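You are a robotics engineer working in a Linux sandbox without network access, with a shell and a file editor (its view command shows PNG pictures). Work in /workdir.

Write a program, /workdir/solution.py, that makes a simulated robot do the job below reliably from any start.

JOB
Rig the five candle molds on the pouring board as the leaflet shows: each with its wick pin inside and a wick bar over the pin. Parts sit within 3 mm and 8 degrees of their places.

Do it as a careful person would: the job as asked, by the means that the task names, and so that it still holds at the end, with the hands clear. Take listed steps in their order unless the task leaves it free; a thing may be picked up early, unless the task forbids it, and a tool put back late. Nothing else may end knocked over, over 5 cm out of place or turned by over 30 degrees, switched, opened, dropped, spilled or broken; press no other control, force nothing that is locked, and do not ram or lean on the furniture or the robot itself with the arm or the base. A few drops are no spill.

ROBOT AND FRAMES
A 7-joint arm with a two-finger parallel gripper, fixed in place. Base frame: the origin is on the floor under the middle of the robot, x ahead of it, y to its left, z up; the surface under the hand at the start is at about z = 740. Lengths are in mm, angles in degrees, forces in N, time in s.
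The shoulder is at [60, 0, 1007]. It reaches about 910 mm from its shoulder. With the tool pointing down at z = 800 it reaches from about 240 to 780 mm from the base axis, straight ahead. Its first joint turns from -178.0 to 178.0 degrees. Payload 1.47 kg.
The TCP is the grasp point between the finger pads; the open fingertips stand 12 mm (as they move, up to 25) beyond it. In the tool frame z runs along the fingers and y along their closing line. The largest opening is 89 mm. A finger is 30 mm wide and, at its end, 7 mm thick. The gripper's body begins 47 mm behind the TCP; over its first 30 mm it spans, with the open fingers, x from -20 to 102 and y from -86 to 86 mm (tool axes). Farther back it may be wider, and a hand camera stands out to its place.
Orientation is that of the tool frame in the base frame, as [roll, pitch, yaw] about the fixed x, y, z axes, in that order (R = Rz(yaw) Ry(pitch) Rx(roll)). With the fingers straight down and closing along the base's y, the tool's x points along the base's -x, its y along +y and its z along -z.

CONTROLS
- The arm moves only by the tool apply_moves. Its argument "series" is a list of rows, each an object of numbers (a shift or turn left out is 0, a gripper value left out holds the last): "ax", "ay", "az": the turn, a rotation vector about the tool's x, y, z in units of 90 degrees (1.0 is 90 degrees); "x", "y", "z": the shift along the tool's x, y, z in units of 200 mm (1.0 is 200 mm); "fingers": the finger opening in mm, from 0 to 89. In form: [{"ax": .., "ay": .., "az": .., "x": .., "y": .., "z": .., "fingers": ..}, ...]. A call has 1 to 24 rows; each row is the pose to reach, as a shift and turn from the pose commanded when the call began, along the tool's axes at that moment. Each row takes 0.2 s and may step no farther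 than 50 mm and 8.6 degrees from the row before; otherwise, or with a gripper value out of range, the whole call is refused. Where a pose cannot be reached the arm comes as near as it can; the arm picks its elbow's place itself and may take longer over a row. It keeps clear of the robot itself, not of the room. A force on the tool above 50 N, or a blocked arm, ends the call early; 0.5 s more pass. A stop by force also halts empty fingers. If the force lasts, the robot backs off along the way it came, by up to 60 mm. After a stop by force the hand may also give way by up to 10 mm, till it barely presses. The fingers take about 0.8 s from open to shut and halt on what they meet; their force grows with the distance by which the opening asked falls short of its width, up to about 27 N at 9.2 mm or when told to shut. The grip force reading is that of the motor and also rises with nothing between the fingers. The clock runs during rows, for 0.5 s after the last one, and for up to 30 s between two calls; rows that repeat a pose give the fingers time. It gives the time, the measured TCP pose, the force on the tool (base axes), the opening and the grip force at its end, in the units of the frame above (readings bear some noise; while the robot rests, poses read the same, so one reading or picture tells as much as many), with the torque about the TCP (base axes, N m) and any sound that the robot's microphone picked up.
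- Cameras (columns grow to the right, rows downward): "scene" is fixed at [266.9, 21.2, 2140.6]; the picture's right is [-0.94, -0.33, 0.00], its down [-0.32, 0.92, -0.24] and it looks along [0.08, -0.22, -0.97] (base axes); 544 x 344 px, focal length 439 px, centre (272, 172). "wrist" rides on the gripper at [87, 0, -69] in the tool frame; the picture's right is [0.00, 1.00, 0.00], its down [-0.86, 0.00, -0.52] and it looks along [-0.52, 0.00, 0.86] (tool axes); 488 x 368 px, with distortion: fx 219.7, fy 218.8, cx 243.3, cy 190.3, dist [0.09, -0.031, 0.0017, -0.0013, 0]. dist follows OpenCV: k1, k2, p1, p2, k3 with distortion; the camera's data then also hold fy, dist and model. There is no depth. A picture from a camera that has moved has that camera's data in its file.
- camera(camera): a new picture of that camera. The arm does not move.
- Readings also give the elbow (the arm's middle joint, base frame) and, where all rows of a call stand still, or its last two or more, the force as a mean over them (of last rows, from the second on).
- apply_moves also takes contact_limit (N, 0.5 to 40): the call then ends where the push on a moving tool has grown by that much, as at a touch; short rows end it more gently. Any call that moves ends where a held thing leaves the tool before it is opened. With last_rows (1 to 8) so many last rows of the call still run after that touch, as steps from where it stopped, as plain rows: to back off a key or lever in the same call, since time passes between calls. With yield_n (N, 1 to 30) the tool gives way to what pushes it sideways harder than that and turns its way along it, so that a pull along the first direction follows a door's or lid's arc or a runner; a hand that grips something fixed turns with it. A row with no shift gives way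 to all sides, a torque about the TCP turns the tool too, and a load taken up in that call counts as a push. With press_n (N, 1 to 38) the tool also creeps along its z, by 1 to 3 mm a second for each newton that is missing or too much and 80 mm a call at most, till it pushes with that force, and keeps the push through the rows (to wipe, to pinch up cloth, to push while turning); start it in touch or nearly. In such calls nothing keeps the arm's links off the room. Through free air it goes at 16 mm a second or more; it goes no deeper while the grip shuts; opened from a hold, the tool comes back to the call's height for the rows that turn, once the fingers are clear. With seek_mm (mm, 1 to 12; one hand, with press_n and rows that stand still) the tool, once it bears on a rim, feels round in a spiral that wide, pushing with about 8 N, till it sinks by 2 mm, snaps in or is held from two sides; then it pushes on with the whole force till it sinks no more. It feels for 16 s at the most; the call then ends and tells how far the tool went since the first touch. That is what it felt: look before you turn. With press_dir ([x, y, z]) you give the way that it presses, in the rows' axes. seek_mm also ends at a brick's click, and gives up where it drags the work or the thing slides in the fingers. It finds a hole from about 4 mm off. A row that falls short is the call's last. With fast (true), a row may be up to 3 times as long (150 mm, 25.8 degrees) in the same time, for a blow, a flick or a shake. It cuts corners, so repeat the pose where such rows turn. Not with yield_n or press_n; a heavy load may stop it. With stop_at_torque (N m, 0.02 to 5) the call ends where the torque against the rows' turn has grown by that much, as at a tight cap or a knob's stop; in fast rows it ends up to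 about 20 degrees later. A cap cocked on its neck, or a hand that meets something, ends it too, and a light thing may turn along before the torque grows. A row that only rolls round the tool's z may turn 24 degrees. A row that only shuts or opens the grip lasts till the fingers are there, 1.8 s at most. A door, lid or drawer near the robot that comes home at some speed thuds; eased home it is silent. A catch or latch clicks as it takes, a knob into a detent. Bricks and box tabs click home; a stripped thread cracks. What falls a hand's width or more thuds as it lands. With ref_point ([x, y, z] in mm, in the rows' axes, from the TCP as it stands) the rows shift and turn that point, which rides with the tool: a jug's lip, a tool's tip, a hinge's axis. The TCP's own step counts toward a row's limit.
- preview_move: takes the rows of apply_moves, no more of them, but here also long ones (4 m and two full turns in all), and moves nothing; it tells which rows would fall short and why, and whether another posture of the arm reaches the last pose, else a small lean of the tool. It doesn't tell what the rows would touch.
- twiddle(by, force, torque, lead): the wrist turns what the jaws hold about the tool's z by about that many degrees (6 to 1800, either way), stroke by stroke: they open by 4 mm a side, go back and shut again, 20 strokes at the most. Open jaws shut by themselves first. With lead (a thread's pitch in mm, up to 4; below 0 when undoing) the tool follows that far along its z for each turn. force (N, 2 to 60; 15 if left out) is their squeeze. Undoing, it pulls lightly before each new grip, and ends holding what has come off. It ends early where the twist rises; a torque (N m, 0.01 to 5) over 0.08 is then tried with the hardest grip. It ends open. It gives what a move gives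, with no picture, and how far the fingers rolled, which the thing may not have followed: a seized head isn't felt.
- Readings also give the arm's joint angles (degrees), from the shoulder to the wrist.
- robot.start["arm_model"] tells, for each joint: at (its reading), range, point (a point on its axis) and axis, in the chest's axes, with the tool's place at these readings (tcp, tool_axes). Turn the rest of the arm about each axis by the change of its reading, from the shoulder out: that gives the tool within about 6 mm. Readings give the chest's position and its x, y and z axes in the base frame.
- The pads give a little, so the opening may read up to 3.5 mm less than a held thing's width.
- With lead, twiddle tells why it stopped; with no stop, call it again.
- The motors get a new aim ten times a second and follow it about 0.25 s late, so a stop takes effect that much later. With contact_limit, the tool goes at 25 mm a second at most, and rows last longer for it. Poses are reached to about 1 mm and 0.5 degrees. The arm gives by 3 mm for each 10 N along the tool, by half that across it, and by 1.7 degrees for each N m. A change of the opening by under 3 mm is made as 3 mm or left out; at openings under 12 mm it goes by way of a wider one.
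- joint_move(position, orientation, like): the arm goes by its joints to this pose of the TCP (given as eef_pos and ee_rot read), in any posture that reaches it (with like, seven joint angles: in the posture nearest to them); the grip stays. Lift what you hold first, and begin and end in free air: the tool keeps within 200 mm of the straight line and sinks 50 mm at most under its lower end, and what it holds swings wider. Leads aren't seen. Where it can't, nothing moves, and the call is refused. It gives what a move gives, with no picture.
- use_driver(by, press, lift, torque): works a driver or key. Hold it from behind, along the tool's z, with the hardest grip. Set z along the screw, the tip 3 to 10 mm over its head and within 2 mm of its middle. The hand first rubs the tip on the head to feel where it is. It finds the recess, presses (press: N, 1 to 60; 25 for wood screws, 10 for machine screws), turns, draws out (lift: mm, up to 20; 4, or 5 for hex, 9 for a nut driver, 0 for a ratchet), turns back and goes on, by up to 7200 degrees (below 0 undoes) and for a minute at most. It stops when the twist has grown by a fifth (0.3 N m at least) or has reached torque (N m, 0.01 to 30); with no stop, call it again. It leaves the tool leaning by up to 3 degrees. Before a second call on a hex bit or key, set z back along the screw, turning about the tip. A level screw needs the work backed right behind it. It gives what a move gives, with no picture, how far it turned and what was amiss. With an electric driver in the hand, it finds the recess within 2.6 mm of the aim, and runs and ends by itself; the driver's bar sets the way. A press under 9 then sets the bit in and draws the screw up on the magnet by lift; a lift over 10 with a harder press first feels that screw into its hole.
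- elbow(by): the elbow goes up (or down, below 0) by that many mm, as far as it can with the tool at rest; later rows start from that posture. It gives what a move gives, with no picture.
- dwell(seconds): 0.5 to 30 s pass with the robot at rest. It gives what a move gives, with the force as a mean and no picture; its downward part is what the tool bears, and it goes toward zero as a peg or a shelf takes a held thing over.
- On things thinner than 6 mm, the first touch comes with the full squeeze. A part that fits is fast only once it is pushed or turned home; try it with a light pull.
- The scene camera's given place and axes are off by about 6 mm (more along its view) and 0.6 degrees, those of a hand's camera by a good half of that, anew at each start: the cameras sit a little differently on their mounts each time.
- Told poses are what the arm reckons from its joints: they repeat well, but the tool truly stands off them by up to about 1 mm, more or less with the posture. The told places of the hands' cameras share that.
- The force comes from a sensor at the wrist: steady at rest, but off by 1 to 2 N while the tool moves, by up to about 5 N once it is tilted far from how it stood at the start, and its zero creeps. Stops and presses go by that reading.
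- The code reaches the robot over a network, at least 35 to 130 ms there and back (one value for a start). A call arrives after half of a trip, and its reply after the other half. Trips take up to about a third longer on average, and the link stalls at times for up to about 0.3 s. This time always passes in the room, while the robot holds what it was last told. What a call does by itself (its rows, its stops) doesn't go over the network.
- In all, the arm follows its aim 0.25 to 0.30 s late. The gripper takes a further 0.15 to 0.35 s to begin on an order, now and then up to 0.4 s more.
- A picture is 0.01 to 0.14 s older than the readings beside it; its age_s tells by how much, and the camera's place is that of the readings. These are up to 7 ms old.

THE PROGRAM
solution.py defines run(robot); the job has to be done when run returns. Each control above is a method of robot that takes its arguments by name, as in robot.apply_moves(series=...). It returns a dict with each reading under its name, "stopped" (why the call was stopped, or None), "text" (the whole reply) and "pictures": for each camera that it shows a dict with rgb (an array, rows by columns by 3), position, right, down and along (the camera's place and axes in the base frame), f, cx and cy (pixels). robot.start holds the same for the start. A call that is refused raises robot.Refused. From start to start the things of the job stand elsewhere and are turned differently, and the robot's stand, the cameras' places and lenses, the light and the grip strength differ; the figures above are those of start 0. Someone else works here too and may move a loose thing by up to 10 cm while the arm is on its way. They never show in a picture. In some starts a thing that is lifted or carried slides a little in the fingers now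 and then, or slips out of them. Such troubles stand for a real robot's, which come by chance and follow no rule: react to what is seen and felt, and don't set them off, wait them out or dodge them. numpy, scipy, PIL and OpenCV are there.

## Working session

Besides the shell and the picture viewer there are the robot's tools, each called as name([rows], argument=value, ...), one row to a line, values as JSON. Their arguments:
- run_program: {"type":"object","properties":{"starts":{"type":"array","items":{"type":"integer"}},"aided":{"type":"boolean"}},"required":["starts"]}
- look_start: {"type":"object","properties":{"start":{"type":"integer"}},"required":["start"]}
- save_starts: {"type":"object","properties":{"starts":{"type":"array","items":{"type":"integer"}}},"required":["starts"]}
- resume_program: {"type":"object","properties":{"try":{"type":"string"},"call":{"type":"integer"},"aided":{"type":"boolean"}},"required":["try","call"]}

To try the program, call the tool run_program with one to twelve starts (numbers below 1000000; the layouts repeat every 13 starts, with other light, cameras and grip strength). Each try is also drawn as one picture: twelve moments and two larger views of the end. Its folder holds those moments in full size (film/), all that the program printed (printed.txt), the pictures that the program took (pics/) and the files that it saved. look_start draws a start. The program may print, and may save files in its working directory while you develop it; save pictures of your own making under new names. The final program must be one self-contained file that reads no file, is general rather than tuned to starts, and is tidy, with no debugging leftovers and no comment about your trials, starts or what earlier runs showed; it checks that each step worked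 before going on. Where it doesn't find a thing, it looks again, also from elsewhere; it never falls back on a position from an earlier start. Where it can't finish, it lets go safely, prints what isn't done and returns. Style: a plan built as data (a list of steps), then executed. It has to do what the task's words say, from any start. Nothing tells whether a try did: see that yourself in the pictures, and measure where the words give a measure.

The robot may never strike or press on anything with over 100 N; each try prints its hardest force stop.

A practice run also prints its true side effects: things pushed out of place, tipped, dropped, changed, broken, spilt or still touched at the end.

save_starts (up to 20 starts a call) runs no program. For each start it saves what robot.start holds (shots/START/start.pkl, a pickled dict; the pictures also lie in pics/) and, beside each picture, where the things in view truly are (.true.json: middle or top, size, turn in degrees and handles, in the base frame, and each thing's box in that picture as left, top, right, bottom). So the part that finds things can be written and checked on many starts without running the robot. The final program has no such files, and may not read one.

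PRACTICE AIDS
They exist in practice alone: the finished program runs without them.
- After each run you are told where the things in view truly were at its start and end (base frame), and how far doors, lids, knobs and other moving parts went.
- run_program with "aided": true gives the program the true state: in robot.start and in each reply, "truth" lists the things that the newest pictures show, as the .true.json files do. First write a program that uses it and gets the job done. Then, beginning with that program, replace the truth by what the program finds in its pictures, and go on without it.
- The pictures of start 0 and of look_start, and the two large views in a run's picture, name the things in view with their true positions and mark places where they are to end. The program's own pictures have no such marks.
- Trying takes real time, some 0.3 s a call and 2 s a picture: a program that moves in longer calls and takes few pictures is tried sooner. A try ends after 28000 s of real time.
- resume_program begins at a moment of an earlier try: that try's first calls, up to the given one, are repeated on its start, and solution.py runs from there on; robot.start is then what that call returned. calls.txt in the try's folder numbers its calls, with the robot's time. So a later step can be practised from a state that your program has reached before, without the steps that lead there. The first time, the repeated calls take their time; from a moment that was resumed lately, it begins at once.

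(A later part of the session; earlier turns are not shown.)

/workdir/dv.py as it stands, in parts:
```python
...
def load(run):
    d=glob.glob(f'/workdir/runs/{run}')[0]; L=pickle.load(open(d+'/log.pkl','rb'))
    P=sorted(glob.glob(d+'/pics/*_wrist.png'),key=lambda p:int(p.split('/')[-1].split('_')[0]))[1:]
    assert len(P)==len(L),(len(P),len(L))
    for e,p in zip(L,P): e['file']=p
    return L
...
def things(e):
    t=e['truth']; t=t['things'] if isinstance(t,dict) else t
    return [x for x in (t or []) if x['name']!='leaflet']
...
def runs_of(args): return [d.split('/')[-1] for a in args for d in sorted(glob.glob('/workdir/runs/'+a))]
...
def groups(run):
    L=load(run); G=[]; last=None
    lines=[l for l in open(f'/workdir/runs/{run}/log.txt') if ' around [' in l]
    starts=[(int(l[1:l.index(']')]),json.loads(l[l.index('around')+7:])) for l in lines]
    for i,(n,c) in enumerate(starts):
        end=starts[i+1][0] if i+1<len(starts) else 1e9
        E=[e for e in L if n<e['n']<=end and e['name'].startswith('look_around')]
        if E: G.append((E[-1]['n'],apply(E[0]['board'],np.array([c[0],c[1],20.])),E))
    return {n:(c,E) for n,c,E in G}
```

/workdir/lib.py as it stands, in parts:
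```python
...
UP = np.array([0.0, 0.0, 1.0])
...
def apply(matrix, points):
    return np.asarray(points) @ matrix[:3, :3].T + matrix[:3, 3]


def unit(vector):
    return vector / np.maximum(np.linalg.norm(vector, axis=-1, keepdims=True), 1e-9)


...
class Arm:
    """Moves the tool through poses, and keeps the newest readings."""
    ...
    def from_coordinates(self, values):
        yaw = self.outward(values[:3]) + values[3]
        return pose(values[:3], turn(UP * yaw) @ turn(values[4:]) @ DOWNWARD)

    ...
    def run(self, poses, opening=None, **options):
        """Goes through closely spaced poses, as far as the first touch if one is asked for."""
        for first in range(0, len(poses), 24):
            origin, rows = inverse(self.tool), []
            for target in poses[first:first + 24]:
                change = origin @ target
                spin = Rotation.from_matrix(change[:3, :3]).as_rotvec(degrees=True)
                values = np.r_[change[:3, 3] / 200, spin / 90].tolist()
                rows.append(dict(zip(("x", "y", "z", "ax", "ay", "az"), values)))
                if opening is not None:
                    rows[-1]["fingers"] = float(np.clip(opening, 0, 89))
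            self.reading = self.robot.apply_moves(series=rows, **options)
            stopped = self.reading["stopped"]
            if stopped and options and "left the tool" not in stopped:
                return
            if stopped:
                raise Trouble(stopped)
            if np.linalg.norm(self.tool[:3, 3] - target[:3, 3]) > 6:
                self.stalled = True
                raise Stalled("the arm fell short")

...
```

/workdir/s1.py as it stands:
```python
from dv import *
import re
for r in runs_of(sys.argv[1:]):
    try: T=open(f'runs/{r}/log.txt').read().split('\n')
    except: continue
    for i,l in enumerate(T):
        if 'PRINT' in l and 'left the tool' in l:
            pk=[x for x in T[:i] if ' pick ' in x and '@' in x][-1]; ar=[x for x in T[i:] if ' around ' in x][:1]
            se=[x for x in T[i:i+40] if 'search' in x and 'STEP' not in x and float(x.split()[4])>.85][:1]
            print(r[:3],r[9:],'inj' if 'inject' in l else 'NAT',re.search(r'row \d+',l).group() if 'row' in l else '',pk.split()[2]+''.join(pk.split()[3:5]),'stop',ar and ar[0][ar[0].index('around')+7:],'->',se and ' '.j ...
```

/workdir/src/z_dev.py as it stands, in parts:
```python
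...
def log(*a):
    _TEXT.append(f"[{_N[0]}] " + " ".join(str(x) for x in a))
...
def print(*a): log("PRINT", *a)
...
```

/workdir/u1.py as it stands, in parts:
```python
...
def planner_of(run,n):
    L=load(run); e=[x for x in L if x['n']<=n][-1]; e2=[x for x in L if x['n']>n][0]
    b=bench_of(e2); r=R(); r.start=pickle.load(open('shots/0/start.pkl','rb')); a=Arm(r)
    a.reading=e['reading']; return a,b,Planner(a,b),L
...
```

```bash
cd /workdir; python s1.py '01[1-8]*' | grep NAT | cut -c1-120; cat v/t3.out
```

```text
012 2 NAT row 8 bar@[-269,245,6] stop [-268, 245, 157] -> [-265, 244, 6] 1
013 6 NAT row 7 pin@[-287,214,44] stop [-287, 215, 199] -> []
015 10 NAT row 4 pin@[-208,287,9] stop [-206, 297, 98] -> [-207, 288, 8] 99
015 10 NAT row 5 oval@[241,-89,32] stop [238, 67, 190] -> []
015 12 NAT row 5 pin@[-280,83,44] stop [-281, 82, 158] -> [-280, 82, 44] 0
015 12 NAT row 8 hexagon@[-146,203,32] stop [-146, 204, 194] -> [-147, 203, 32] 0
015 12 NAT row 6 bar@[-79,156,6] stop [-161, 21, 156] -> [-138, 104, 6] 3
015 12 NAT row 9 bar@[-126,107,6] stop [80, 15, 157] -> [73, 84, 8] 5
015 12 NAT row 8 bar@[-30,114,6] stop [-30, 114, 157] -> [-23, 74, 6] 2
015 12 NAT row 6 bar@[-94,156,6] stop [-93, 155, 127] -> [-94, 157, 6] 1
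015 12 NAT row 5 bar@[159,0,93] stop [159, 172, 122] -> [167, 151, 7] 89
015 13 NAT row 12 pin@[-171,331,8] stop [-200, 291, 67] -> [-178, 340, 8] 96
015 13 NAT row 6 square@[16,214,32] stop [16, 215, 172] -> [14, 211, 32] 1
015 13 NAT row 7 pin@[-195,299,9] stop [-199, 291, 122] -> [-182, 315, 9] 96
016 100 NAT row 8 round@[159,-92,33] stop [157, -89, 191] -> [191, -120, 25] 89
016 100 NAT row 8 round@[280,211,32] stop [279, 211, 193] -> [257, 194, 24] 90
016 104 NAT row 5 pin@[-161,-98,44] stop [-10, -96, 203] -> [0, -102, 10] 94
016 104 NAT row 4 bar@[-273,82,6] stop [-219, 86, 157] -> [-239, 67, 7] 90
016 104 NAT row 10 bar@[-318,234,6] stop [-14, 132, 155] -> [-86, 146, 5] 3
016 105 NAT row 7 pin@[-231,-114,44] stop [-6, -101, 204] -> [-49, -47, 23] 77
016 105 NAT row 4 square@[225,177,32] stop [225, 177, 135] -> [225, 175, 32] 1
016 105 NAT row 9 bar@[440,130,6] stop [144, 116, 156] -> [252, 145, 13] 87
016 105 NAT row 4 bar@[252,145,13] stop [261, 150, 102] -> [261, 119, 5] 87
016 108 NAT row 8 diamond@[216,149,33] stop [215, 151, 193] -> [414, 66, 20] 90
016 111 NAT row 8 square@[94,227,32] stop [94, 227, 193] -> [108, 239, 32] 1
016 111 NAT row 10 round@[265,-201,33] stop [80, -21, 188] -> [1, -89, 24] 88
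017 112 NAT row 7 square@[-33,-100,33] stop [-33, -97, 181] -> [-89, -84, 23] 89
017 112 NAT row 8 round@[183,107,33] stop [183, 106, 192] -> [184, 106, 32] 1
017 112 NAT row 5 bar@[247,180,6] stop [107, 152, 157] -> [177, 163, 5] 3
017 113 NAT row 8 pin@[-46,152,44] stop [-159, 0, 204] -> []
017 113 NAT row 8 pin@[-149,128,8] stop [-154, 128, 160] -> [-136, 124, 9] 97
017 115 NAT row 1 bar@[-229,250,12] stop [-221, 251, 34] -> [-230, 228, 6] 87
017 116 NAT row 6 pin@[-365,299,9] stop [-362, 313, 120] -> [-402, 368, 9] 97
017 116 NAT row 12 pin@[-360,290,44] stop [-160, -1, 205] -> [-59, 64, 19] 82
018 122 NAT row 6 round@[13,112,32] stop [80, 79, 191] -> [58, 105, 32] 1
018 122 NAT row 5 bar@[-181,115,6] stop [-38, 111, 160] -> [-100, 121, 6] 6
018 123 NAT row 8 pin@[-401,213,44] stop [-401, 213, 205] -> [-477, 190, 8] 95
018 124 NAT row 7 bar@[78,-100,6] stop [250, 55, 158] -> [267, 3, 7] 8
018 124 NAT row 6 pin@[-282,-3,44] stop [-280, -1, 170] -> [-281, -4, 43] 0
018 126 NAT row 10 bar@[124,224,6] stop [-159, 99, 157] -> [-103, 130, 6] 0
018 127 NAT row 5 bar@[-38,241,6] stop [-38, 241, 108] -> [-43, 228, 5] 1
```

```bash
cd /workdir; cat > u3.py <<'E'
from dv import *
import re
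class R: pass
r=R(); r.start=pickle.load(open('shots/0/start.pkl','rb')); A=Arm(r)
def nums(s): return np.array([float(x) for x in re.findall(r'-?\d+\.?\d*',s)])
for run in runs_of(sys.argv[1:]):
    try: T=open(f'runs/{run}/log.txt').read().split('\n'); L=load(run)
    except Exception: continue
    B=L[-1]['board']; N=lambda l:int(l[1:l.index(']')])
    for i,l in enumerate(T):
        if 'PRINT' in l and 'left the tool' in l:
            pk=[x for x in T[:i] if ' pick ' in x and '@' in x][-1]; kind=pk.split()[2].split('@')[0]
            if kind=='pin' or 'tilt' in pk: continue
            start=nums(pk[pk.index('@'):])[:3]; stop=nums([x for x in T[i:] if ' around ' in x][0].split('around')[1])
            before=[e for e in L if e['n']<N(l)][-1]
            if not things(before): continue
            nx=[(j,x) for j,x in enumerate(T) if j>i and ' pick ' in x and '@' in x and kind+'@' in x]
            if not nx: continue
            j,p=nx[0]; tag='inj' if 'inject' in l else 'NAT'
            seen=[e for e in L if N(l)<e['n']<=N(p)]
            if 'tilt' not in p:
                print(run[:3],run[9:],tag,kind,'upright', 'FLIPPED' if not any(things(e) for e in seen) else ''); continue
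            lo=[(k,x) for k,x in enumerate(T) if k>j and (' lower ' in x or 'PRINT' in x)][0]
            if 'PRINT' in lo[1]: print(run[:3],run[9:],tag,kind,'lost again'); continue
            v=nums(p[p.index('@'):]); pos=v[:3]; c1=v[4:8]; c2=nums(lo[1].split('lower')[1])[1:5]
            spot=nums([x for x in T[lo[0]:] if ' around ' in x][0].split('around')[1])
            R1=A.from_coordinates(np.r_[apply(B,pos),c1])[:3,:3]; R2=A.from_coordinates(np.r_[apply(B,spot),c2])[:3,:3]
            u=B[:3,:3].T@R1@R2.T@UP
            if abs(u[2])>.7: print(run[:3],run[9:],tag,kind,'odd'); continue
            if abs((R2@R1.T@UP)[2])>.75: print(run[:3],run[9:],tag,kind,'set lying'); continue
            after=[e for e in L if e['n']>N(lo[1])][:4]; fl=not any(things(e) for e in after)
            top=unit(u*[1,1,0])*(-1 if fl else 1)
            path=(stop-start)*[1,1,0]; d=np.linalg.norm(path); w=unit(path) if d>8 else path*0
            land=stop-w*min(d,55)
            print(run[:3],run[9:],tag,kind,'travel',round(d),'top.(pos-stop)',round(top@(pos-stop)),'top.(pos-land)',round(top@(pos-land)),'top.way',round(top@w,2),'dist',round(np.linalg.norm((pos-land)[:2])))
E
python u3.py '01[2-8]*' > v/u3.out; grep -c upright v/u3.out; grep FLIP v/u3.out; grep travel v/u3.out | sort -k4,4 -k3,3; cat v/t3.out
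```

```text
38
013 8 inj bar upright FLIPPED
017 118 inj bar upright FLIPPED
018 121 inj hexagon upright FLIPPED
016 104 NAT bar travel 54 top.(pos-stop) -5 top.(pos-land) -31 top.way -0.48 dist 37
017 112 inj bar travel 11 top.(pos-stop) -16 top.(pos-land) -17 top.way -0.12 dist 17
017 115 inj bar travel 1 top.(pos-stop) -9 top.(pos-land) -9 top.way 0.0 dist 9
016 108 NAT diamond travel 2 top.(pos-stop) -22 top.(pos-land) -22 top.way 0.0 dist 216
015 12 inj diamond travel 2 top.(pos-stop) -173 top.(pos-land) -173 top.way 0.0 dist 176
017 113 inj diamond travel 213 top.(pos-stop) 271 top.(pos-land) 246 top.way -0.46 dist 323
017 116 inj diamond travel 1 top.(pos-stop) -113 top.(pos-land) -113 top.way 0.0 dist 217
017 114 inj oval travel 1 top.(pos-stop) 99 top.(pos-land) 99 top.way 0.0 dist 99
016 100 NAT round travel 1 top.(pos-stop) -28 top.(pos-land) -28 top.way 0.0 dist 28
016 100 NAT round travel 4 top.(pos-stop) -46 top.(pos-land) -46 top.way 0.0 dist 46
016 111 NAT round travel 258 top.(pos-stop) -79 top.(pos-land) -119 top.way -0.71 dist 122
017 112 NAT square travel 3 top.(pos-stop) -56 top.(pos-land) -56 top.way 0.0 dist 57
013 5 inj square travel 1 top.(pos-stop) 48 top.(pos-land) 48 top.way 0.0 dist 49
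017 115 inj square travel 1 top.(pos-stop) -83 top.(pos-land) -83 top.way 0.0 dist 87
017 115 inj square travel 4 top.(pos-stop) 29 top.(pos-land) 29 top.way 0.0 dist 95
018 121 inj square travel 143 top.(pos-stop) 30 top.(pos-land) 55 top.way 0.45 dist 147
018 122 inj square travel 0 top.(pos-stop) 86 top.(pos-land) 86 top.way 0.0 dist 87
018 126 inj square travel 0 top.(pos-stop) -66 top.(pos-land) -66 top.way 0.0 dist 66
```

```bash
cd /workdir; cat v/t3.out
```

```text
360 inf 5 alone inf 5 lying 27 time [ 5.1 11.1 17.6]
58 bar False [-285. -258.] 912 56 NEVER | 129 pin True [-365. -240.] 914 104 NEVER | 158 pin True [-291. -201.] 862 10 NEVER | 159 pin True [-281. -259.] 912 41 NEVER | 267 bar False [-367. -195.] 874 107 NEVER | done
```

```bash
cd /workdir; cat src/a_geom.py src/b_view.py
```

```text
"""Rig five candle molds on the pouring board: pins, then molds, then bars.

Poses are 4 x 4 matrices in mm; angles are in degrees. The frame of a part has its origin in the
middle of its underside. The frame of the board lies on the table under the middle seat, with x
along the row of seats.
"""
from collections import Counter, namedtuple
from contextlib import suppress
from functools import lru_cache, partial
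from itertools import product

import cv2
import numpy as np
from scipy.spatial.transform import Rotation

# ------------------------------------------------------------------------------------------------
# Sizes
# ------------------------------------------------------------------------------------------------

TABLE_ABOUT = 740.0
SEATS = {"square": -160.0, "oval": -80.0, "diamond": 0.0, "round": 80.0, "hexagon": 160.0}
BOARD_HALF, BOARD_TOP = (210.0, 55.0), 18.0
SEAT_FLOOR, RING_TOP, SEAT_TOP, RING_RADIUS = 21.0, 25.7, 31.0, 16.1
LEAFLET_HALF, LEAFLET_HEIGHT, LEAFLET_DEPTH, LEAFLET_LEAN = 210.0, 265.0, 193.0, 28.0
WORK_AREA = ((-660.0, -330.0), (660.0, 420.0))
PIN_HEIGHT, DISC_RADIUS, DISC_TOP, SHAFT_RADIUS = 88.0, 13.0, 4.0, 2.5
MOLD_HEIGHT, WALL = 65.0, 3.0
BAR_HALF, BAR_SIDE, HUB_RADIUS = 33.7, 12.0, 7.5
POLYGONS = {"square": (22.0, (0, 90, 180, 270)),            # half width, directions of the faces
            "hexagon": (23.0, (0, 60, 120, 180, 240, 300)),
            "diamond": (20.5, (36, 144, 216, 324))}
ELLIPSES = {"round": (24.0, 24.0), "oval": (28.5, 21.0)}
SYMMETRY = {"square": 90, "hexagon": 60, "diamond": 180, "oval": 180, "bar": 180,
            "round": 0, "pin": 0}
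BITE = 12.0
UP = np.array([0.0, 0.0, 1.0])
DOWNWARD = np.diag([1.0, -1.0, -1.0])


# ------------------------------------------------------------------------------------------------
# Geometry
# ------------------------------------------------------------------------------------------------

def pose(position=(0, 0, 0), axes=np.eye(3)):
    matrix = np.eye(4)
    matrix[:3, :3], matrix[:3, 3] = axes, position
    return matrix


def turn(vector):
    return cv2.Rodrigues(np.radians(np.asarray(vector, float)))[0]


def twist_pose(six):
    return pose(six[:3], turn(six[3:]))


def level(x, y, z, yaw=0.0):
    return pose((x, y, z), turn(UP * yaw))


def leaning(yaw, lean):
    """Axes of a tool that points down, has its camera toward yaw, and leans that way."""
    return turn(UP * yaw) @ turn([0, -lean, 0]) @ DOWNWARD


def shifted(matrix, by):
    return pose(by) @ matrix


def inverse(matrix):
    return pose(-matrix[:3, :3].T @ matrix[:3, 3], matrix[:3, :3].T)


def apply(matrix, points):
    return np.asarray(points) @ matrix[:3, :3].T + matrix[:3, 3]


def unit(vector):
    return vector / np.maximum(np.linalg.norm(vector, axis=-1, keepdims=True), 1e-9)


def heading(degrees):
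    angle = np.radians(degrees)
    return np.stack([np.cos(angle), np.sin(angle), 0 * angle], axis=-1)


def bearing(vector):
    return np.degrees(np.arctan2(vector[1], vector[0]))


def angle_between(a, b):
    return np.degrees(np.arccos(np.clip(unit(a) @ unit(b), -1, 1)))


def wrap(angle, period=360.0):
    return (angle + period / 2) % period - period / 2


def box_corners(low, high):
    return np.array(list(product(*zip(low, high))), float)


def grid(low, high, step):
    axes = [np.linspace(a, b, int(abs(b - a) / step) + 1) for a, b in zip(low, high)]
    return np.array(list(product(*axes)))


def ellipse(a, b, count):
    """Points and outward normals of an ellipse."""
    ring = heading(np.arange(count) * 360.0 / count)
    return ring * [a, b, 0], unit(ring * [b, a, 0])


def outline(shape, grow=0.0, count=60, span=0.8):
    """Points and outward normals of a mold's outer wall, moved outward by grow."""
    if shape in ELLIPSES:
        points, normals = ellipse(*ELLIPSES[shape], count)
        return points + grow * normals, normals
    half, directions = POLYGONS[shape]
    faces = heading(np.array(directions, float))
    before = np.roll(faces, 1, axis=0)
    corners = (half + grow) * (faces + before) / (1 + (faces * before).sum(1, keepdims=True))
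    share = 0.5 + span * np.linspace(-0.5, 0.5, count // len(faces))[:, None, None]
    points = corners + share * (np.roll(corners, -1, axis=0) - corners)
    return points.transpose(1, 0, 2).reshape(-1, 3), np.repeat(faces, len(share), axis=0)


def bar_outline():
    """Points and outward normals of a bar's straight sides and ends."""
    along, over = np.r_[-31:-9:10j, 9:31:10j], np.linspace(-4, 4, 7)
    points, normals = [], []
    for side in (1, -1):
        points += [(x, side * BAR_SIDE / 2, 0) for x in along]
        points += [(side * BAR_HALF, y, 0) for y in over]
        normals += [(0, side, 0)] * len(along) + [(side, 0, 0)] * len(over)
    return np.array(points), np.array(normals, float)


def layers(points, heights):
    return np.concatenate([points + UP * z for z in heights])


@lru_cache(maxsize=None)
def surface(kind):
    """Points a few mm apart all over a part."""
    if kind == "pin":
        return np.r_[layers(ellipse(DISC_RADIUS, DISC_RADIUS, 12)[0], [0, DISC_TOP]),
                     layers(ellipse(SHAFT_RADIUS, SHAFT_RADIUS, 4)[0], np.linspace(8, PIN_HEIGHT, 12))]
    if kind == "bar":
        sides = np.array(list(product(np.linspace(-BAR_HALF, BAR_HALF, 11), (-6, 6), (0,))))
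        return layers(np.r_[sides, [[0, HUB_RADIUS, 0], [0, -HUB_RADIUS, 0]]], [0, BAR_SIDE])
    return layers(outline(kind, 0, 28, 1.0)[0], np.linspace(0, MOLD_HEIGHT, 7))


def height_of(kind):
    return {"pin": PIN_HEIGHT, "bar": BAR_SIDE}.get(kind, MOLD_HEIGHT)


def middle(kind, matrix):
    return apply(matrix, UP * height_of(kind) / 2)


def long_axis(kind):
    return 0 if kind == "bar" else 2


def tilt_of(kind, matrix):
    """How far a part is from upright. Molds and bars are the same either way up."""
    tilt = angle_between(matrix[:3, 2], UP)
    return tilt if kind == "pin" else min(tilt, 180 - tilt)


def overlapping(kind, matrix, other_kind, other_matrix):
    """Whether two sightings lie too close together to be two parts."""
    cores = [apply(m, grid((-24, 0, 6), (24, 0, 6), 4) if k == "bar" else [UP * height_of(k) / 2])
             for k, m in ((kind, matrix), (other_kind, other_matrix))]
    room = sum({"pin": 9.0, "bar": 4.5}.get(k, 17.0) for k in (kind, other_kind))
    return np.linalg.norm((cores[0][:, None] - cores[1])[..., :2], axis=2).min() < room


def fingertip(opening):
    """How far the fingers stand beyond the TCP."""
    return np.sqrt(55.0 ** 2 - (opening / 2 - 8.6) ** 2) - 29.8


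def finger_boxes(opening):
    """Pads, fingers and knuckles as (low, high) corners in the tool frame."""
    inner, tip = opening / 2, fingertip(opening)
    right = [((-16, inner, tip - 15), (16, inner + 7, tip)),
             ((-16, inner, tip - 50), (16, inner + 14, tip - 14)),
             ((-16, inner, tip - 62), (16, inner + 28, tip - 40)),
             ((-16, inner, tip - 95), (16, 53 + 0.37 * opening, tip - 54))]
    left = [((low[0], -high[1], low[2]), (high[0], -low[1], high[2])) for low, high in right]
    return right + left


HAND_BOXES = [((-24, -52, -90), (24, 52, -43)),         # body
              ((-38, -52, -250), (38, 52, -85)),        # body and flange
              ((-56, -18, -122), (-24, 18, -76)),       # cable box
              ((30, -16, -125), (105, 16, -56))]        # camera on its stalk

HAND_CORNERS = np.concatenate([box_corners(*box) for box in HAND_BOXES])

# ------------------------------------------------------------------------------------------------
# Pictures and the fitting of known shapes to them
# ------------------------------------------------------------------------------------------------

# Points on edges, with the edge's direction and the direction from its bright side to its dark
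# side. Where half is above zero the point lies on a bright stripe of that half width instead.
Edges = namedtuple("Edges", "points along across half")
Fit = namedtuple("Fit", "pose support seen")
BLUR = {"bar": 1.2}


def level_edges(points, normals, z, half=0.0):
    return Edges(points + UP * z, np.cross(UP, normals), normals, np.full(len(points), half))


def joined(*groups):
    return Edges(*(np.concatenate(field) for field in zip(*groups)))


def subset(edges, keep):
    return Edges(*(field[keep] for field in edges))


def sample(image, pixels):
    """Interpolated values of an image at an array of pixel positions."""
    grid = pixels.reshape(len(pixels), -1, 2).astype(np.float32)
    values = cv2.remap(image, grid, None, cv2.INTER_LINEAR, borderMode=cv2.BORDER_CONSTANT)
    return values.reshape(pixels.shape[:-1] + image.shape[2:])


class View:
    """A picture, the pose of its camera, and which of its pixels the hand leaves free."""

    def __init__(self, picture, mount=np.eye(4), tool=None, opening=None):
        axes = np.c_[picture["right"], picture["down"], picture["along"]]
        self.told = pose(picture["position"], Rotation.from_matrix(axes).as_matrix())
        self.camera = self.told @ mount
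        self.tool = tool
        self.focal = np.array([picture["f"], picture.get("fy", picture["f"])])
        self.centre = np.array([picture["cx"], picture["cy"]])
        self.distortion = picture.get("dist", np.zeros(5))
        self.rgb = cv2.GaussianBlur(picture["rgb"].astype(np.float32), (0, 0), 0.6)
        self.whole = np.zeros(self.rgb.shape[:2], np.float32)
        self.whole[4:-3, 3:-3] = 1
        self.free = self.whole.copy()
        if tool is not None:
            for low, high in finger_boxes(opening):
                self.cover(self.free, apply(tool, box_corners(low, high)))
        self.channels = self.colour_channels()

    @property
    def eye(self):
        return self.camera[:3, 3]

    def colour_channels(self):
        """Tints against the table's colour, to find things by, and lights, to find edges by."""
        red, green, blue = np.moveaxis(self.rgb + 6, 2, 0)
        warm, yellow = np.log(red / green), np.log(green / blue)
        plain = (self.free > 0) & (green > 60) & (abs(warm - 0.12) < 0.2) & (yellow > 0.14)
        warmth, yellowness, light = (np.median(c[plain] if plain.any() else c)
                                     for c in (warm, yellow, red))
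        return {"grey": warmth + yellowness - warm - yellow,
                "green": warmth - warm,
                "red": warm - warmth,
                "disc": np.maximum((blue * np.exp(warmth + yellowness) - red) / light, -0.3),
                "bar": (0.7 * green - red) / light,
                "rim": np.log(blue + 10),
                "seat": np.log(np.maximum(red - 0.5 * green, 0) + 20)}

    def project(self, points, camera=None):
        """Pixels of points; what lies far outside the field of view lands outside the picture."""
        local = apply(inverse(self.camera if camera is None else camera), points)
        depth = np.maximum(local[..., 2], 0.6 * np.hypot(local[..., 0], local[..., 1]) + 1e-6)
        x, y = local[..., 0] / depth, local[..., 1] / depth
        k1, k2, p1, p2, k3 = self.distortion
        r2 = x * x + y * y
        radial = 1 + r2 * (k1 + r2 * (k2 + r2 * k3))
        bent = np.stack([x * radial + 2 * p1 * x * y + p2 * (r2 + 2 * x * x),
                         y * radial + 2 * p2 * x * y + p1 * (r2 + 2 * y * y)], axis=-1)
        return bent * self.focal + self.centre

    def sees(self, point):
        return sample(self.free, self.project(point)[None, None])[0, 0] > 0.5

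    def cover(self, mask, points, value=0):
        """Paints the convex body of these points into a mask."""
        hull = cv2.convexHull(np.round(self.project(points)).astype(np.int32))
        cv2.fillConvexPoly(mask, hull, value)

    def find_edges(self, channel, edges, matrix, reach, free):
        """Where the picture shows each edge, within reach pixels of where the pose puts it."""
        pixels, ahead, aside = (self.project(apply(matrix, edges.points + step))
                                for step in (0, 0.5 * edges.along, 0.5 * edges.across))
        along = unit(ahead - pixels)
        normal = along[:, ::-1] * [1, -1]
        scale = 2 * ((aside - pixels) * normal).sum(1)
        normal *= np.sign(scale)[:, None]
        half = np.where(edges.half > 0, np.maximum(edges.half * abs(scale), 0.8), 0)[:, None]
        steps = np.arange(-reach - 0.25, reach + 0.3, 0.25)

        def fall(offset):
            line = pixels[:, None] + (steps + offset)[..., None] * normal[:, None]
            return sum(sign * sample(self.channels[channel],
                                     line + (side * along - 0.7 * sign * normal)[:, None])
                       for side in (-0.8, 0.8) for sign in (1, -1)) / 2

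        outer, inner = fall(half), -fall(-half)
        response = np.where(half > 0, np.minimum(outer, inner) + 0.25 * (outer + inner), outer)
        rows = np.arange(len(pixels))
        best = (response * (1 - 0.3 * (steps / reach) ** 2))[:, 1:-1].argmax(1) + 1
        left, peak, right = (response[rows, best + k] for k in (-1, 0, 1))
        nudge = np.clip((right - left) / np.maximum(2 * (2 * peak - left - right), 1e-6), -1, 1)
        found = pixels + (steps[best] + 0.25 * nudge)[:, None] * normal
        ends = pixels[:, None] + ((half + 1.5) * [-1, 1])[..., None] * normal[:, None]
        seen = sample(free, ends).min(1) > 0.99
        sharp = seen & (peak > 0.035) & (peak > 0.97 * np.maximum(left, right))
        return found, normal, sharp, seen

    def fit(self, channel, model, start, spread, reaches=(3.0, 1.5, 1.0), free=None, about=None,
            change=np.zeros(6)):
        """Fits a pose to the picture's edges.

        model(eye) gives the edges that show from an eye in the thing's own frame. spread tells how
        far the pose may shift and turn from start, along the axes of the frame about; the search
        begins at change.
        """
        free = self.free if free is None else free
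        about = start if about is None else about
        local = inverse(about) @ start

        def moved(six):
            return about @ twist_pose(six) @ local

        for reach in reaches:
            matrix = moved(change)
            edges = model(apply(inverse(matrix), self.eye))
            found, normal, sharp, seen = self.find_edges(channel, edges, matrix, reach, free)

            def misses(six):
                pixels = self.project(apply(moved(six), edges.points[sharp]))
                return ((pixels - found[sharp]) * normal[sharp]).sum(1)

            if sharp.sum() < 6:
                return Fit(matrix, 0.0, seen.mean())
            change = solve(misses, change, spread, 0.3 * reach)
        support = np.exp(-(misses(change) / BLUR.get(channel, 0.7)) ** 2).sum() / seen.sum()
        return Fit(moved(change), support, seen.mean())


def solve(misses, values, spread, tolerance):
    """Robust least squares, with each value held toward zero by its spread."""
    spread = np.asarray(spread, float)
    basis = np.diag(spread)[spread > 0]
    scaled = values[spread > 0] / spread[spread > 0]
    for _ in range(3):
        miss = misses(scaled @ basis)
        slopes = np.array([misses(scaled @ basis + 1e-3 * row) - miss for row in basis]) / 1e-3
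        weighted = slopes / (1 + (miss / tolerance) ** 2)
        scaled = scaled - np.linalg.solve(weighted @ slopes.T + np.eye(len(basis)),
                                          weighted @ miss + scaled)
    return scaled @ basis


class Plan:
    """A picture as seen from straight above on one level, over a rectangle of a frame."""

    def __init__(self, view, frame, z, low, high, step):
        self.step = step
        x, y = np.meshgrid(np.arange(low[0], high[0], step), np.arange(low[1], high[1], step))
        self.points = apply(frame, np.stack([x, y, np.full(x.shape, z)], axis=-1))
        self.pixels = view.project(self.points)

    def of(self, image):
        return sample(image, self.pixels)

    def kernel(self, points):
        """Weights that average a plan over these points around each of its cells."""
        cells = points[:, :2] / self.step
        size = int(abs(cells).max()) + 2
        weights = np.zeros((2 * size + 1, 2 * size + 1), np.float32)
        np.add.at(weights, tuple(np.round(cells[:, ::-1] + size).astype(int).T), 1 / len(points))
        return weights

    def mean(self, image, points):
        return cv2.filter2D(image, -1, self.kernel(points), borderType=cv2.BORDER_CONSTANT)

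    def spots(self, image, width):
        """How much brighter than their surroundings things narrower than width are."""
        size = 2 * int(width / 2 / self.step + 0.5) + 1
        shape = cv2.getStructuringElement(cv2.MORPH_ELLIPSE, (size, size))
        return cv2.morphologyEx(self.of(image), cv2.MORPH_TOPHAT, shape)

    def peaks(self, score, least, apart, most=12):
        score, cells = score.copy(), []
        while len(cells) < most and score.max() > least:
            row, column = np.unravel_index(score.argmax(), score.shape)
            cells.append((row, column))
            cv2.circle(score, (int(column), int(row)), int(apart / self.step), -1e3, -1)
        return cells


def disc_points(inner, outer):
    x, y = (c.ravel() for c in np.meshgrid(*[np.arange(-outer, outer + 0.1, 0.75)] * 2))
    return np.c_[x, y, 0 * x][(np.hypot(x, y) >= inner) & (np.hypot(x, y) <= outer)]
```

```bash
cd /workdir; cat src/c_find.py; awk 'length>100{print FILENAME":"FNR": "length}' src/[a-g]_*.py
```

```text
# ------------------------------------------------------------------------------------------------
# Finding the board and the leaflet
# ------------------------------------------------------------------------------------------------

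def seat_edges(shape):
    """The bright rim of a seat and the outside of the pin's ring, in the board's frame."""
    edges = joined(level_edges(*outline(shape, 3.4), SEAT_TOP, 1.35),
                   level_edges(*ellipse(RING_RADIUS, RING_RADIUS, 30), RING_TOP))
    return edges._replace(points=edges.points + [SEATS[shape], 0, 0])


BOARD_EDGES = joined(*(seat_edges(shape) for shape in SEATS))


def guess_board(view, centre, half, step):
    """The share that shows of the best row of five red seats near a place, and its pose."""
    plan = Plan(view, level(*centre[:2], TABLE_ABOUT), RING_TOP, (-half,) * 2, (half,) * 2, step)
    red = plan.of((view.channels["red"] > 0.55) * view.free)
    seats = plan.mean(red, disc_points(0, 24)) - plan.mean(red, disc_points(40, 48))
    best = (-1.0, None)
    for yaw in range(0, 180, 2):
        score = plan.mean(seats, np.outer(list(SEATS.values()), heading(yaw)))
        if score.max() > best[0]:
            x, y, _ = plan.points.reshape(-1, 3)[score.argmax()]
            best = (score.max(), level(x, y, TABLE_ABOUT, yaw))
    return best


def fit_board(view, guess):
    """The board's pose in one picture, from a guess that may be 2 cm off."""
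    rims = BOARD_EDGES.points[BOARD_EDGES.half > 0]
    fits = []
    for height in (-8, 0, 8):
        plan = Plan(view, shifted(guess, UP * height), SEAT_TOP, (-230, -70), (230, 70), 1.0)
        score = plan.mean(np.tanh(plan.spots(view.channels["seat"], 8) / 0.15), rims)
        near = (slice(45, -45), slice(205, -205))
        place = plan.points[near].reshape(-1, 3)[score[near].argmax()] - UP * SEAT_TOP
        fits.append(view.fit("seat", lambda eye: BOARD_EDGES, pose(place, guess[:3, :3]),
                             (10, 10, 10, 0, 0, 3), (4, 2.5, 1.5, 1)))
    return max(fits, key=lambda fit: fit.support)


def calibrate(views, boards):
    """How the hand's camera truly sits and where the board is, from several views of the board."""
    sightings = []
    for view, board in zip(views, boards):
        found, normal, sharp, _ = view.find_edges("seat", BOARD_EDGES, board, 1.0, view.free)
        sightings.append((view, BOARD_EDGES.points[sharp], found[sharp], normal[sharp]))

    def misses(values):
        board, mount = boards[0] @ twist_pose(values[6:]), twist_pose(values[:6])
        return np.concatenate([((view.project(apply(board, points), view.told @ mount) - found)
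                                * normal).sum(1) for view, points, found, normal in sightings])

    values = np.zeros(12)
    for tolerance in (10, 2, 0.5):
        values = solve(misses, values, (4, 4, 6, 0.5, 0.5, 0.5, 20, 20, 20, 0, 0, 3), tolerance)
    return twist_pose(values[:6]), boards[0] @ twist_pose(values[6:])


def find_leaflet(views, board):
    """The frame of the leaflet: the middle of its foot line, with y toward the board."""
    total, weight = 0.0, 1e-6
    for view in views:
        plan = Plan(view, board, 0, (-520, -300), (520, -60), 3.0)
        total = total + plan.of(np.clip(view.channels["grey"], 0, 0.2) * view.free)
        weight = weight + plan.of(view.free)
    pale = (total / weight).astype(np.float32)
    foot = np.outer(np.linspace(-1, 1, 60), [LEAFLET_HALF, 0, 0])
    best = (-1.0, None)
    for yaw in range(-16, 17, 2):
        behind, before = (plan.mean(pale, apply(level(0, 0, 0, yaw), foot + [0, y, 0]))
                          for y in (-6, 6))
        score = behind - before
        if score.max() > best[0]:
            place = plan.points.reshape(-1, 3)[score.argmax()]
            best = (score.max(), pose(place, board[:3, :3] @ turn(UP * yaw)))
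    return best[1] if best[0] > 0.06 else None


# ------------------------------------------------------------------------------------------------
# Finding the parts
# ------------------------------------------------------------------------------------------------

def silhouette(points, normals, height, eye):
    """The outline of a low prism: its foot on the side of the eye, its top on the far side."""
    facing = ((eye - points) * normals).sum(1) > 0
    return level_edges(points + np.outer(~facing, UP * height), normals, 0.0)


def part_model(kind):
    """The colour channel in which a part shows best, and its edges as seen from an eye."""
    if kind == "pin":
        return "disc", lambda eye: level_edges(*ellipse(DISC_RADIUS, DISC_RADIUS, 48), DISC_TOP)
    if kind == "bar":
        return "bar", lambda eye: silhouette(*bar_outline(), BAR_SIDE, eye)
    return "rim", lambda eye: level_edges(*outline(kind, -WALL / 2), MOLD_HEIGHT, WALL / 2)


def fit_standing(view, kind, guess, free):
    """Refines the pose of a part that stands level, at about the guessed height."""
    spread = (5, 5, 0.4, 0, 0, 10 if SYMMETRY[kind] else 0)
    return view.fit(*part_model(kind), guess, spread, (4.0, 3.0, 1.5, 1.2), free)


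def pin_guesses(view, plan, free):
    usable = plan.of(free * (view.rgb[..., 1] > 30) * (view.channels["green"] < 0.25)) > 0.99
    grey = np.minimum(plan.spots(np.maximum(view.channels["grey"], -0.2), 40), 0.25) * usable
    score = plan.mean(grey, disc_points(4, 11)) - plan.mean(grey, disc_points(16, 19))
    return [("pin", cell, 0) for cell in plan.peaks(score, 0.07, 18)]


def bar_guesses(view, plan, free):
    green = plan.of((view.channels["green"] > 0.35) * free)
    yaws = np.arange(0, 180, 7.5)
    body = grid((-32, -4, 0), (32, 4, 0), 1.0)
    points, normals = bar_outline()
    around = np.r_[points + 4 * normals, *[(points + 3 * normals)[normals[:, 0] != 0]] * 2]
    scores = np.array([plan.mean(green, body @ turn(UP * -yaw))
                       - plan.mean(green, around @ turn(UP * -yaw)) for yaw in yaws])
    return [("bar", cell, yaws[scores[(..., *cell)].argmax()])
            for cell in plan.peaks(scores.max(0), 0.4, 22)]


def mold_guesses(view, plan, free):
    usable = plan.of(free * (abs(view.channels["red"]) < 0.3)) > 0.5
    stripes = np.tanh(plan.spots(view.channels["rim"], 8) / 0.15) * usable
    guesses = []
    for kind in SEATS:
        yaws = np.arange(0, SYMMETRY[kind] or 1, 7.5)
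        rim = outline(kind, -WALL / 2, 120, 0.95)[0]
        scores = np.array([plan.mean(stripes, rim @ turn(UP * -yaw)) for yaw in yaws])
        guesses += [(kind, cell, yaws[scores[(..., *cell)].argmax()])
                    for cell in plan.peaks(scores.max(0), 0.42, 30, most=4)]
    return guesses


def find_standing(view, frame, low, high, free, bare):
    """All level parts that show in a rectangle of a frame, as (kind, fit).

    free marks the pixels in which a part may show, bare those in which the table may show.
    """
    found, bare = [], bare.copy()
    for guesses, z, mask, least in ((mold_guesses, MOLD_HEIGHT, free, 0.55),
                                    (bar_guesses, 0.7 * BAR_SIDE, free, 0.45),
                                    (pin_guesses, DISC_TOP, bare, 0.4)):
        plan = Plan(view, frame, z, low, high, 1.5)
        fits = [(kind, fit_standing(view, kind, pose(plan.points[cell] - UP * z,
                                                     frame[:3, :3] @ turn(UP * yaw)), mask))
                for kind, cell, yaw in guesses(view, plan, mask)]
        for kind, fit in sorted(fits, key=lambda item: -item[1].support * item[1].seen):
            if fit.support > least and fit.seen > 0.7 and not any(
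                    overlapping(kind, fit.pose, other, known.pose) for other, known in found):
                found.append((kind, fit))
                if kind in SEATS:
                    view.cover(bare, apply(fit.pose, surface(kind)))
    return found


def fit_held(view, kind, expected):
    """The pose of a held part, which may have slid or tipped in the fingers since it was taken."""
    channel, model = part_model(kind)
    if kind in SEATS:
        points, normals = outline(kind)
        rim = model(None)

        def model(eye):
            facing = (unit((eye - points) * [1, 1, 0]) * normals).sum(1) > 0.3
            return joined(rim, subset(level_edges(points, normals, 0.0), facing))

    pads = apply(view.tool, UP * (fingertip(17.0) - BITE))
    about = level(*pads, bearing(view.tool[:3, 1]) + 90)
    spread = (0.8, 0.7, 8, 0.3, 0.8, 0) if kind == "pin" else (1.5, 0.7, 6, 0.3, 2.0, 2.0)
    free = view.free if kind == "pin" else view.whole
    fits = [view.fit(channel, model, expected, spread, (3.0, 2.0, 1.2), free, about, -drop * np.eye(6)[2])
            for drop in np.arange(0, min(height_of(kind), 30), 3.0)]
    return max(fits, key=lambda fit: fit.support)
src/a_geom.py:149: 103
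src/c_find.py:176: 106
src/c_loc.py:130: 103
src/c_loc.py:138: 101
src/c_loc.py:140: 103
src/c_loc.py:146: 108
src/c_loc.py:165: 102
src/d_arm.py:107: 104
src/d_arm.py:142: 101
src/e_bench.py:103: 105
src/e_bench.py:110: 101
src/f_plan.py:14: 104
src/f_plan.py:66: 103
src/f_plan.py:141: 101
src/f_plan.py:145: 106
src/f_plan.py:149: 102
src/f_plan.py:169: 104
src/f_plan.py:241: 103
src/f_plan.py:242: 106
src/g_job.py:211: 103
src/g_job.py:245: 103
src/g_job.py:344: 102
```

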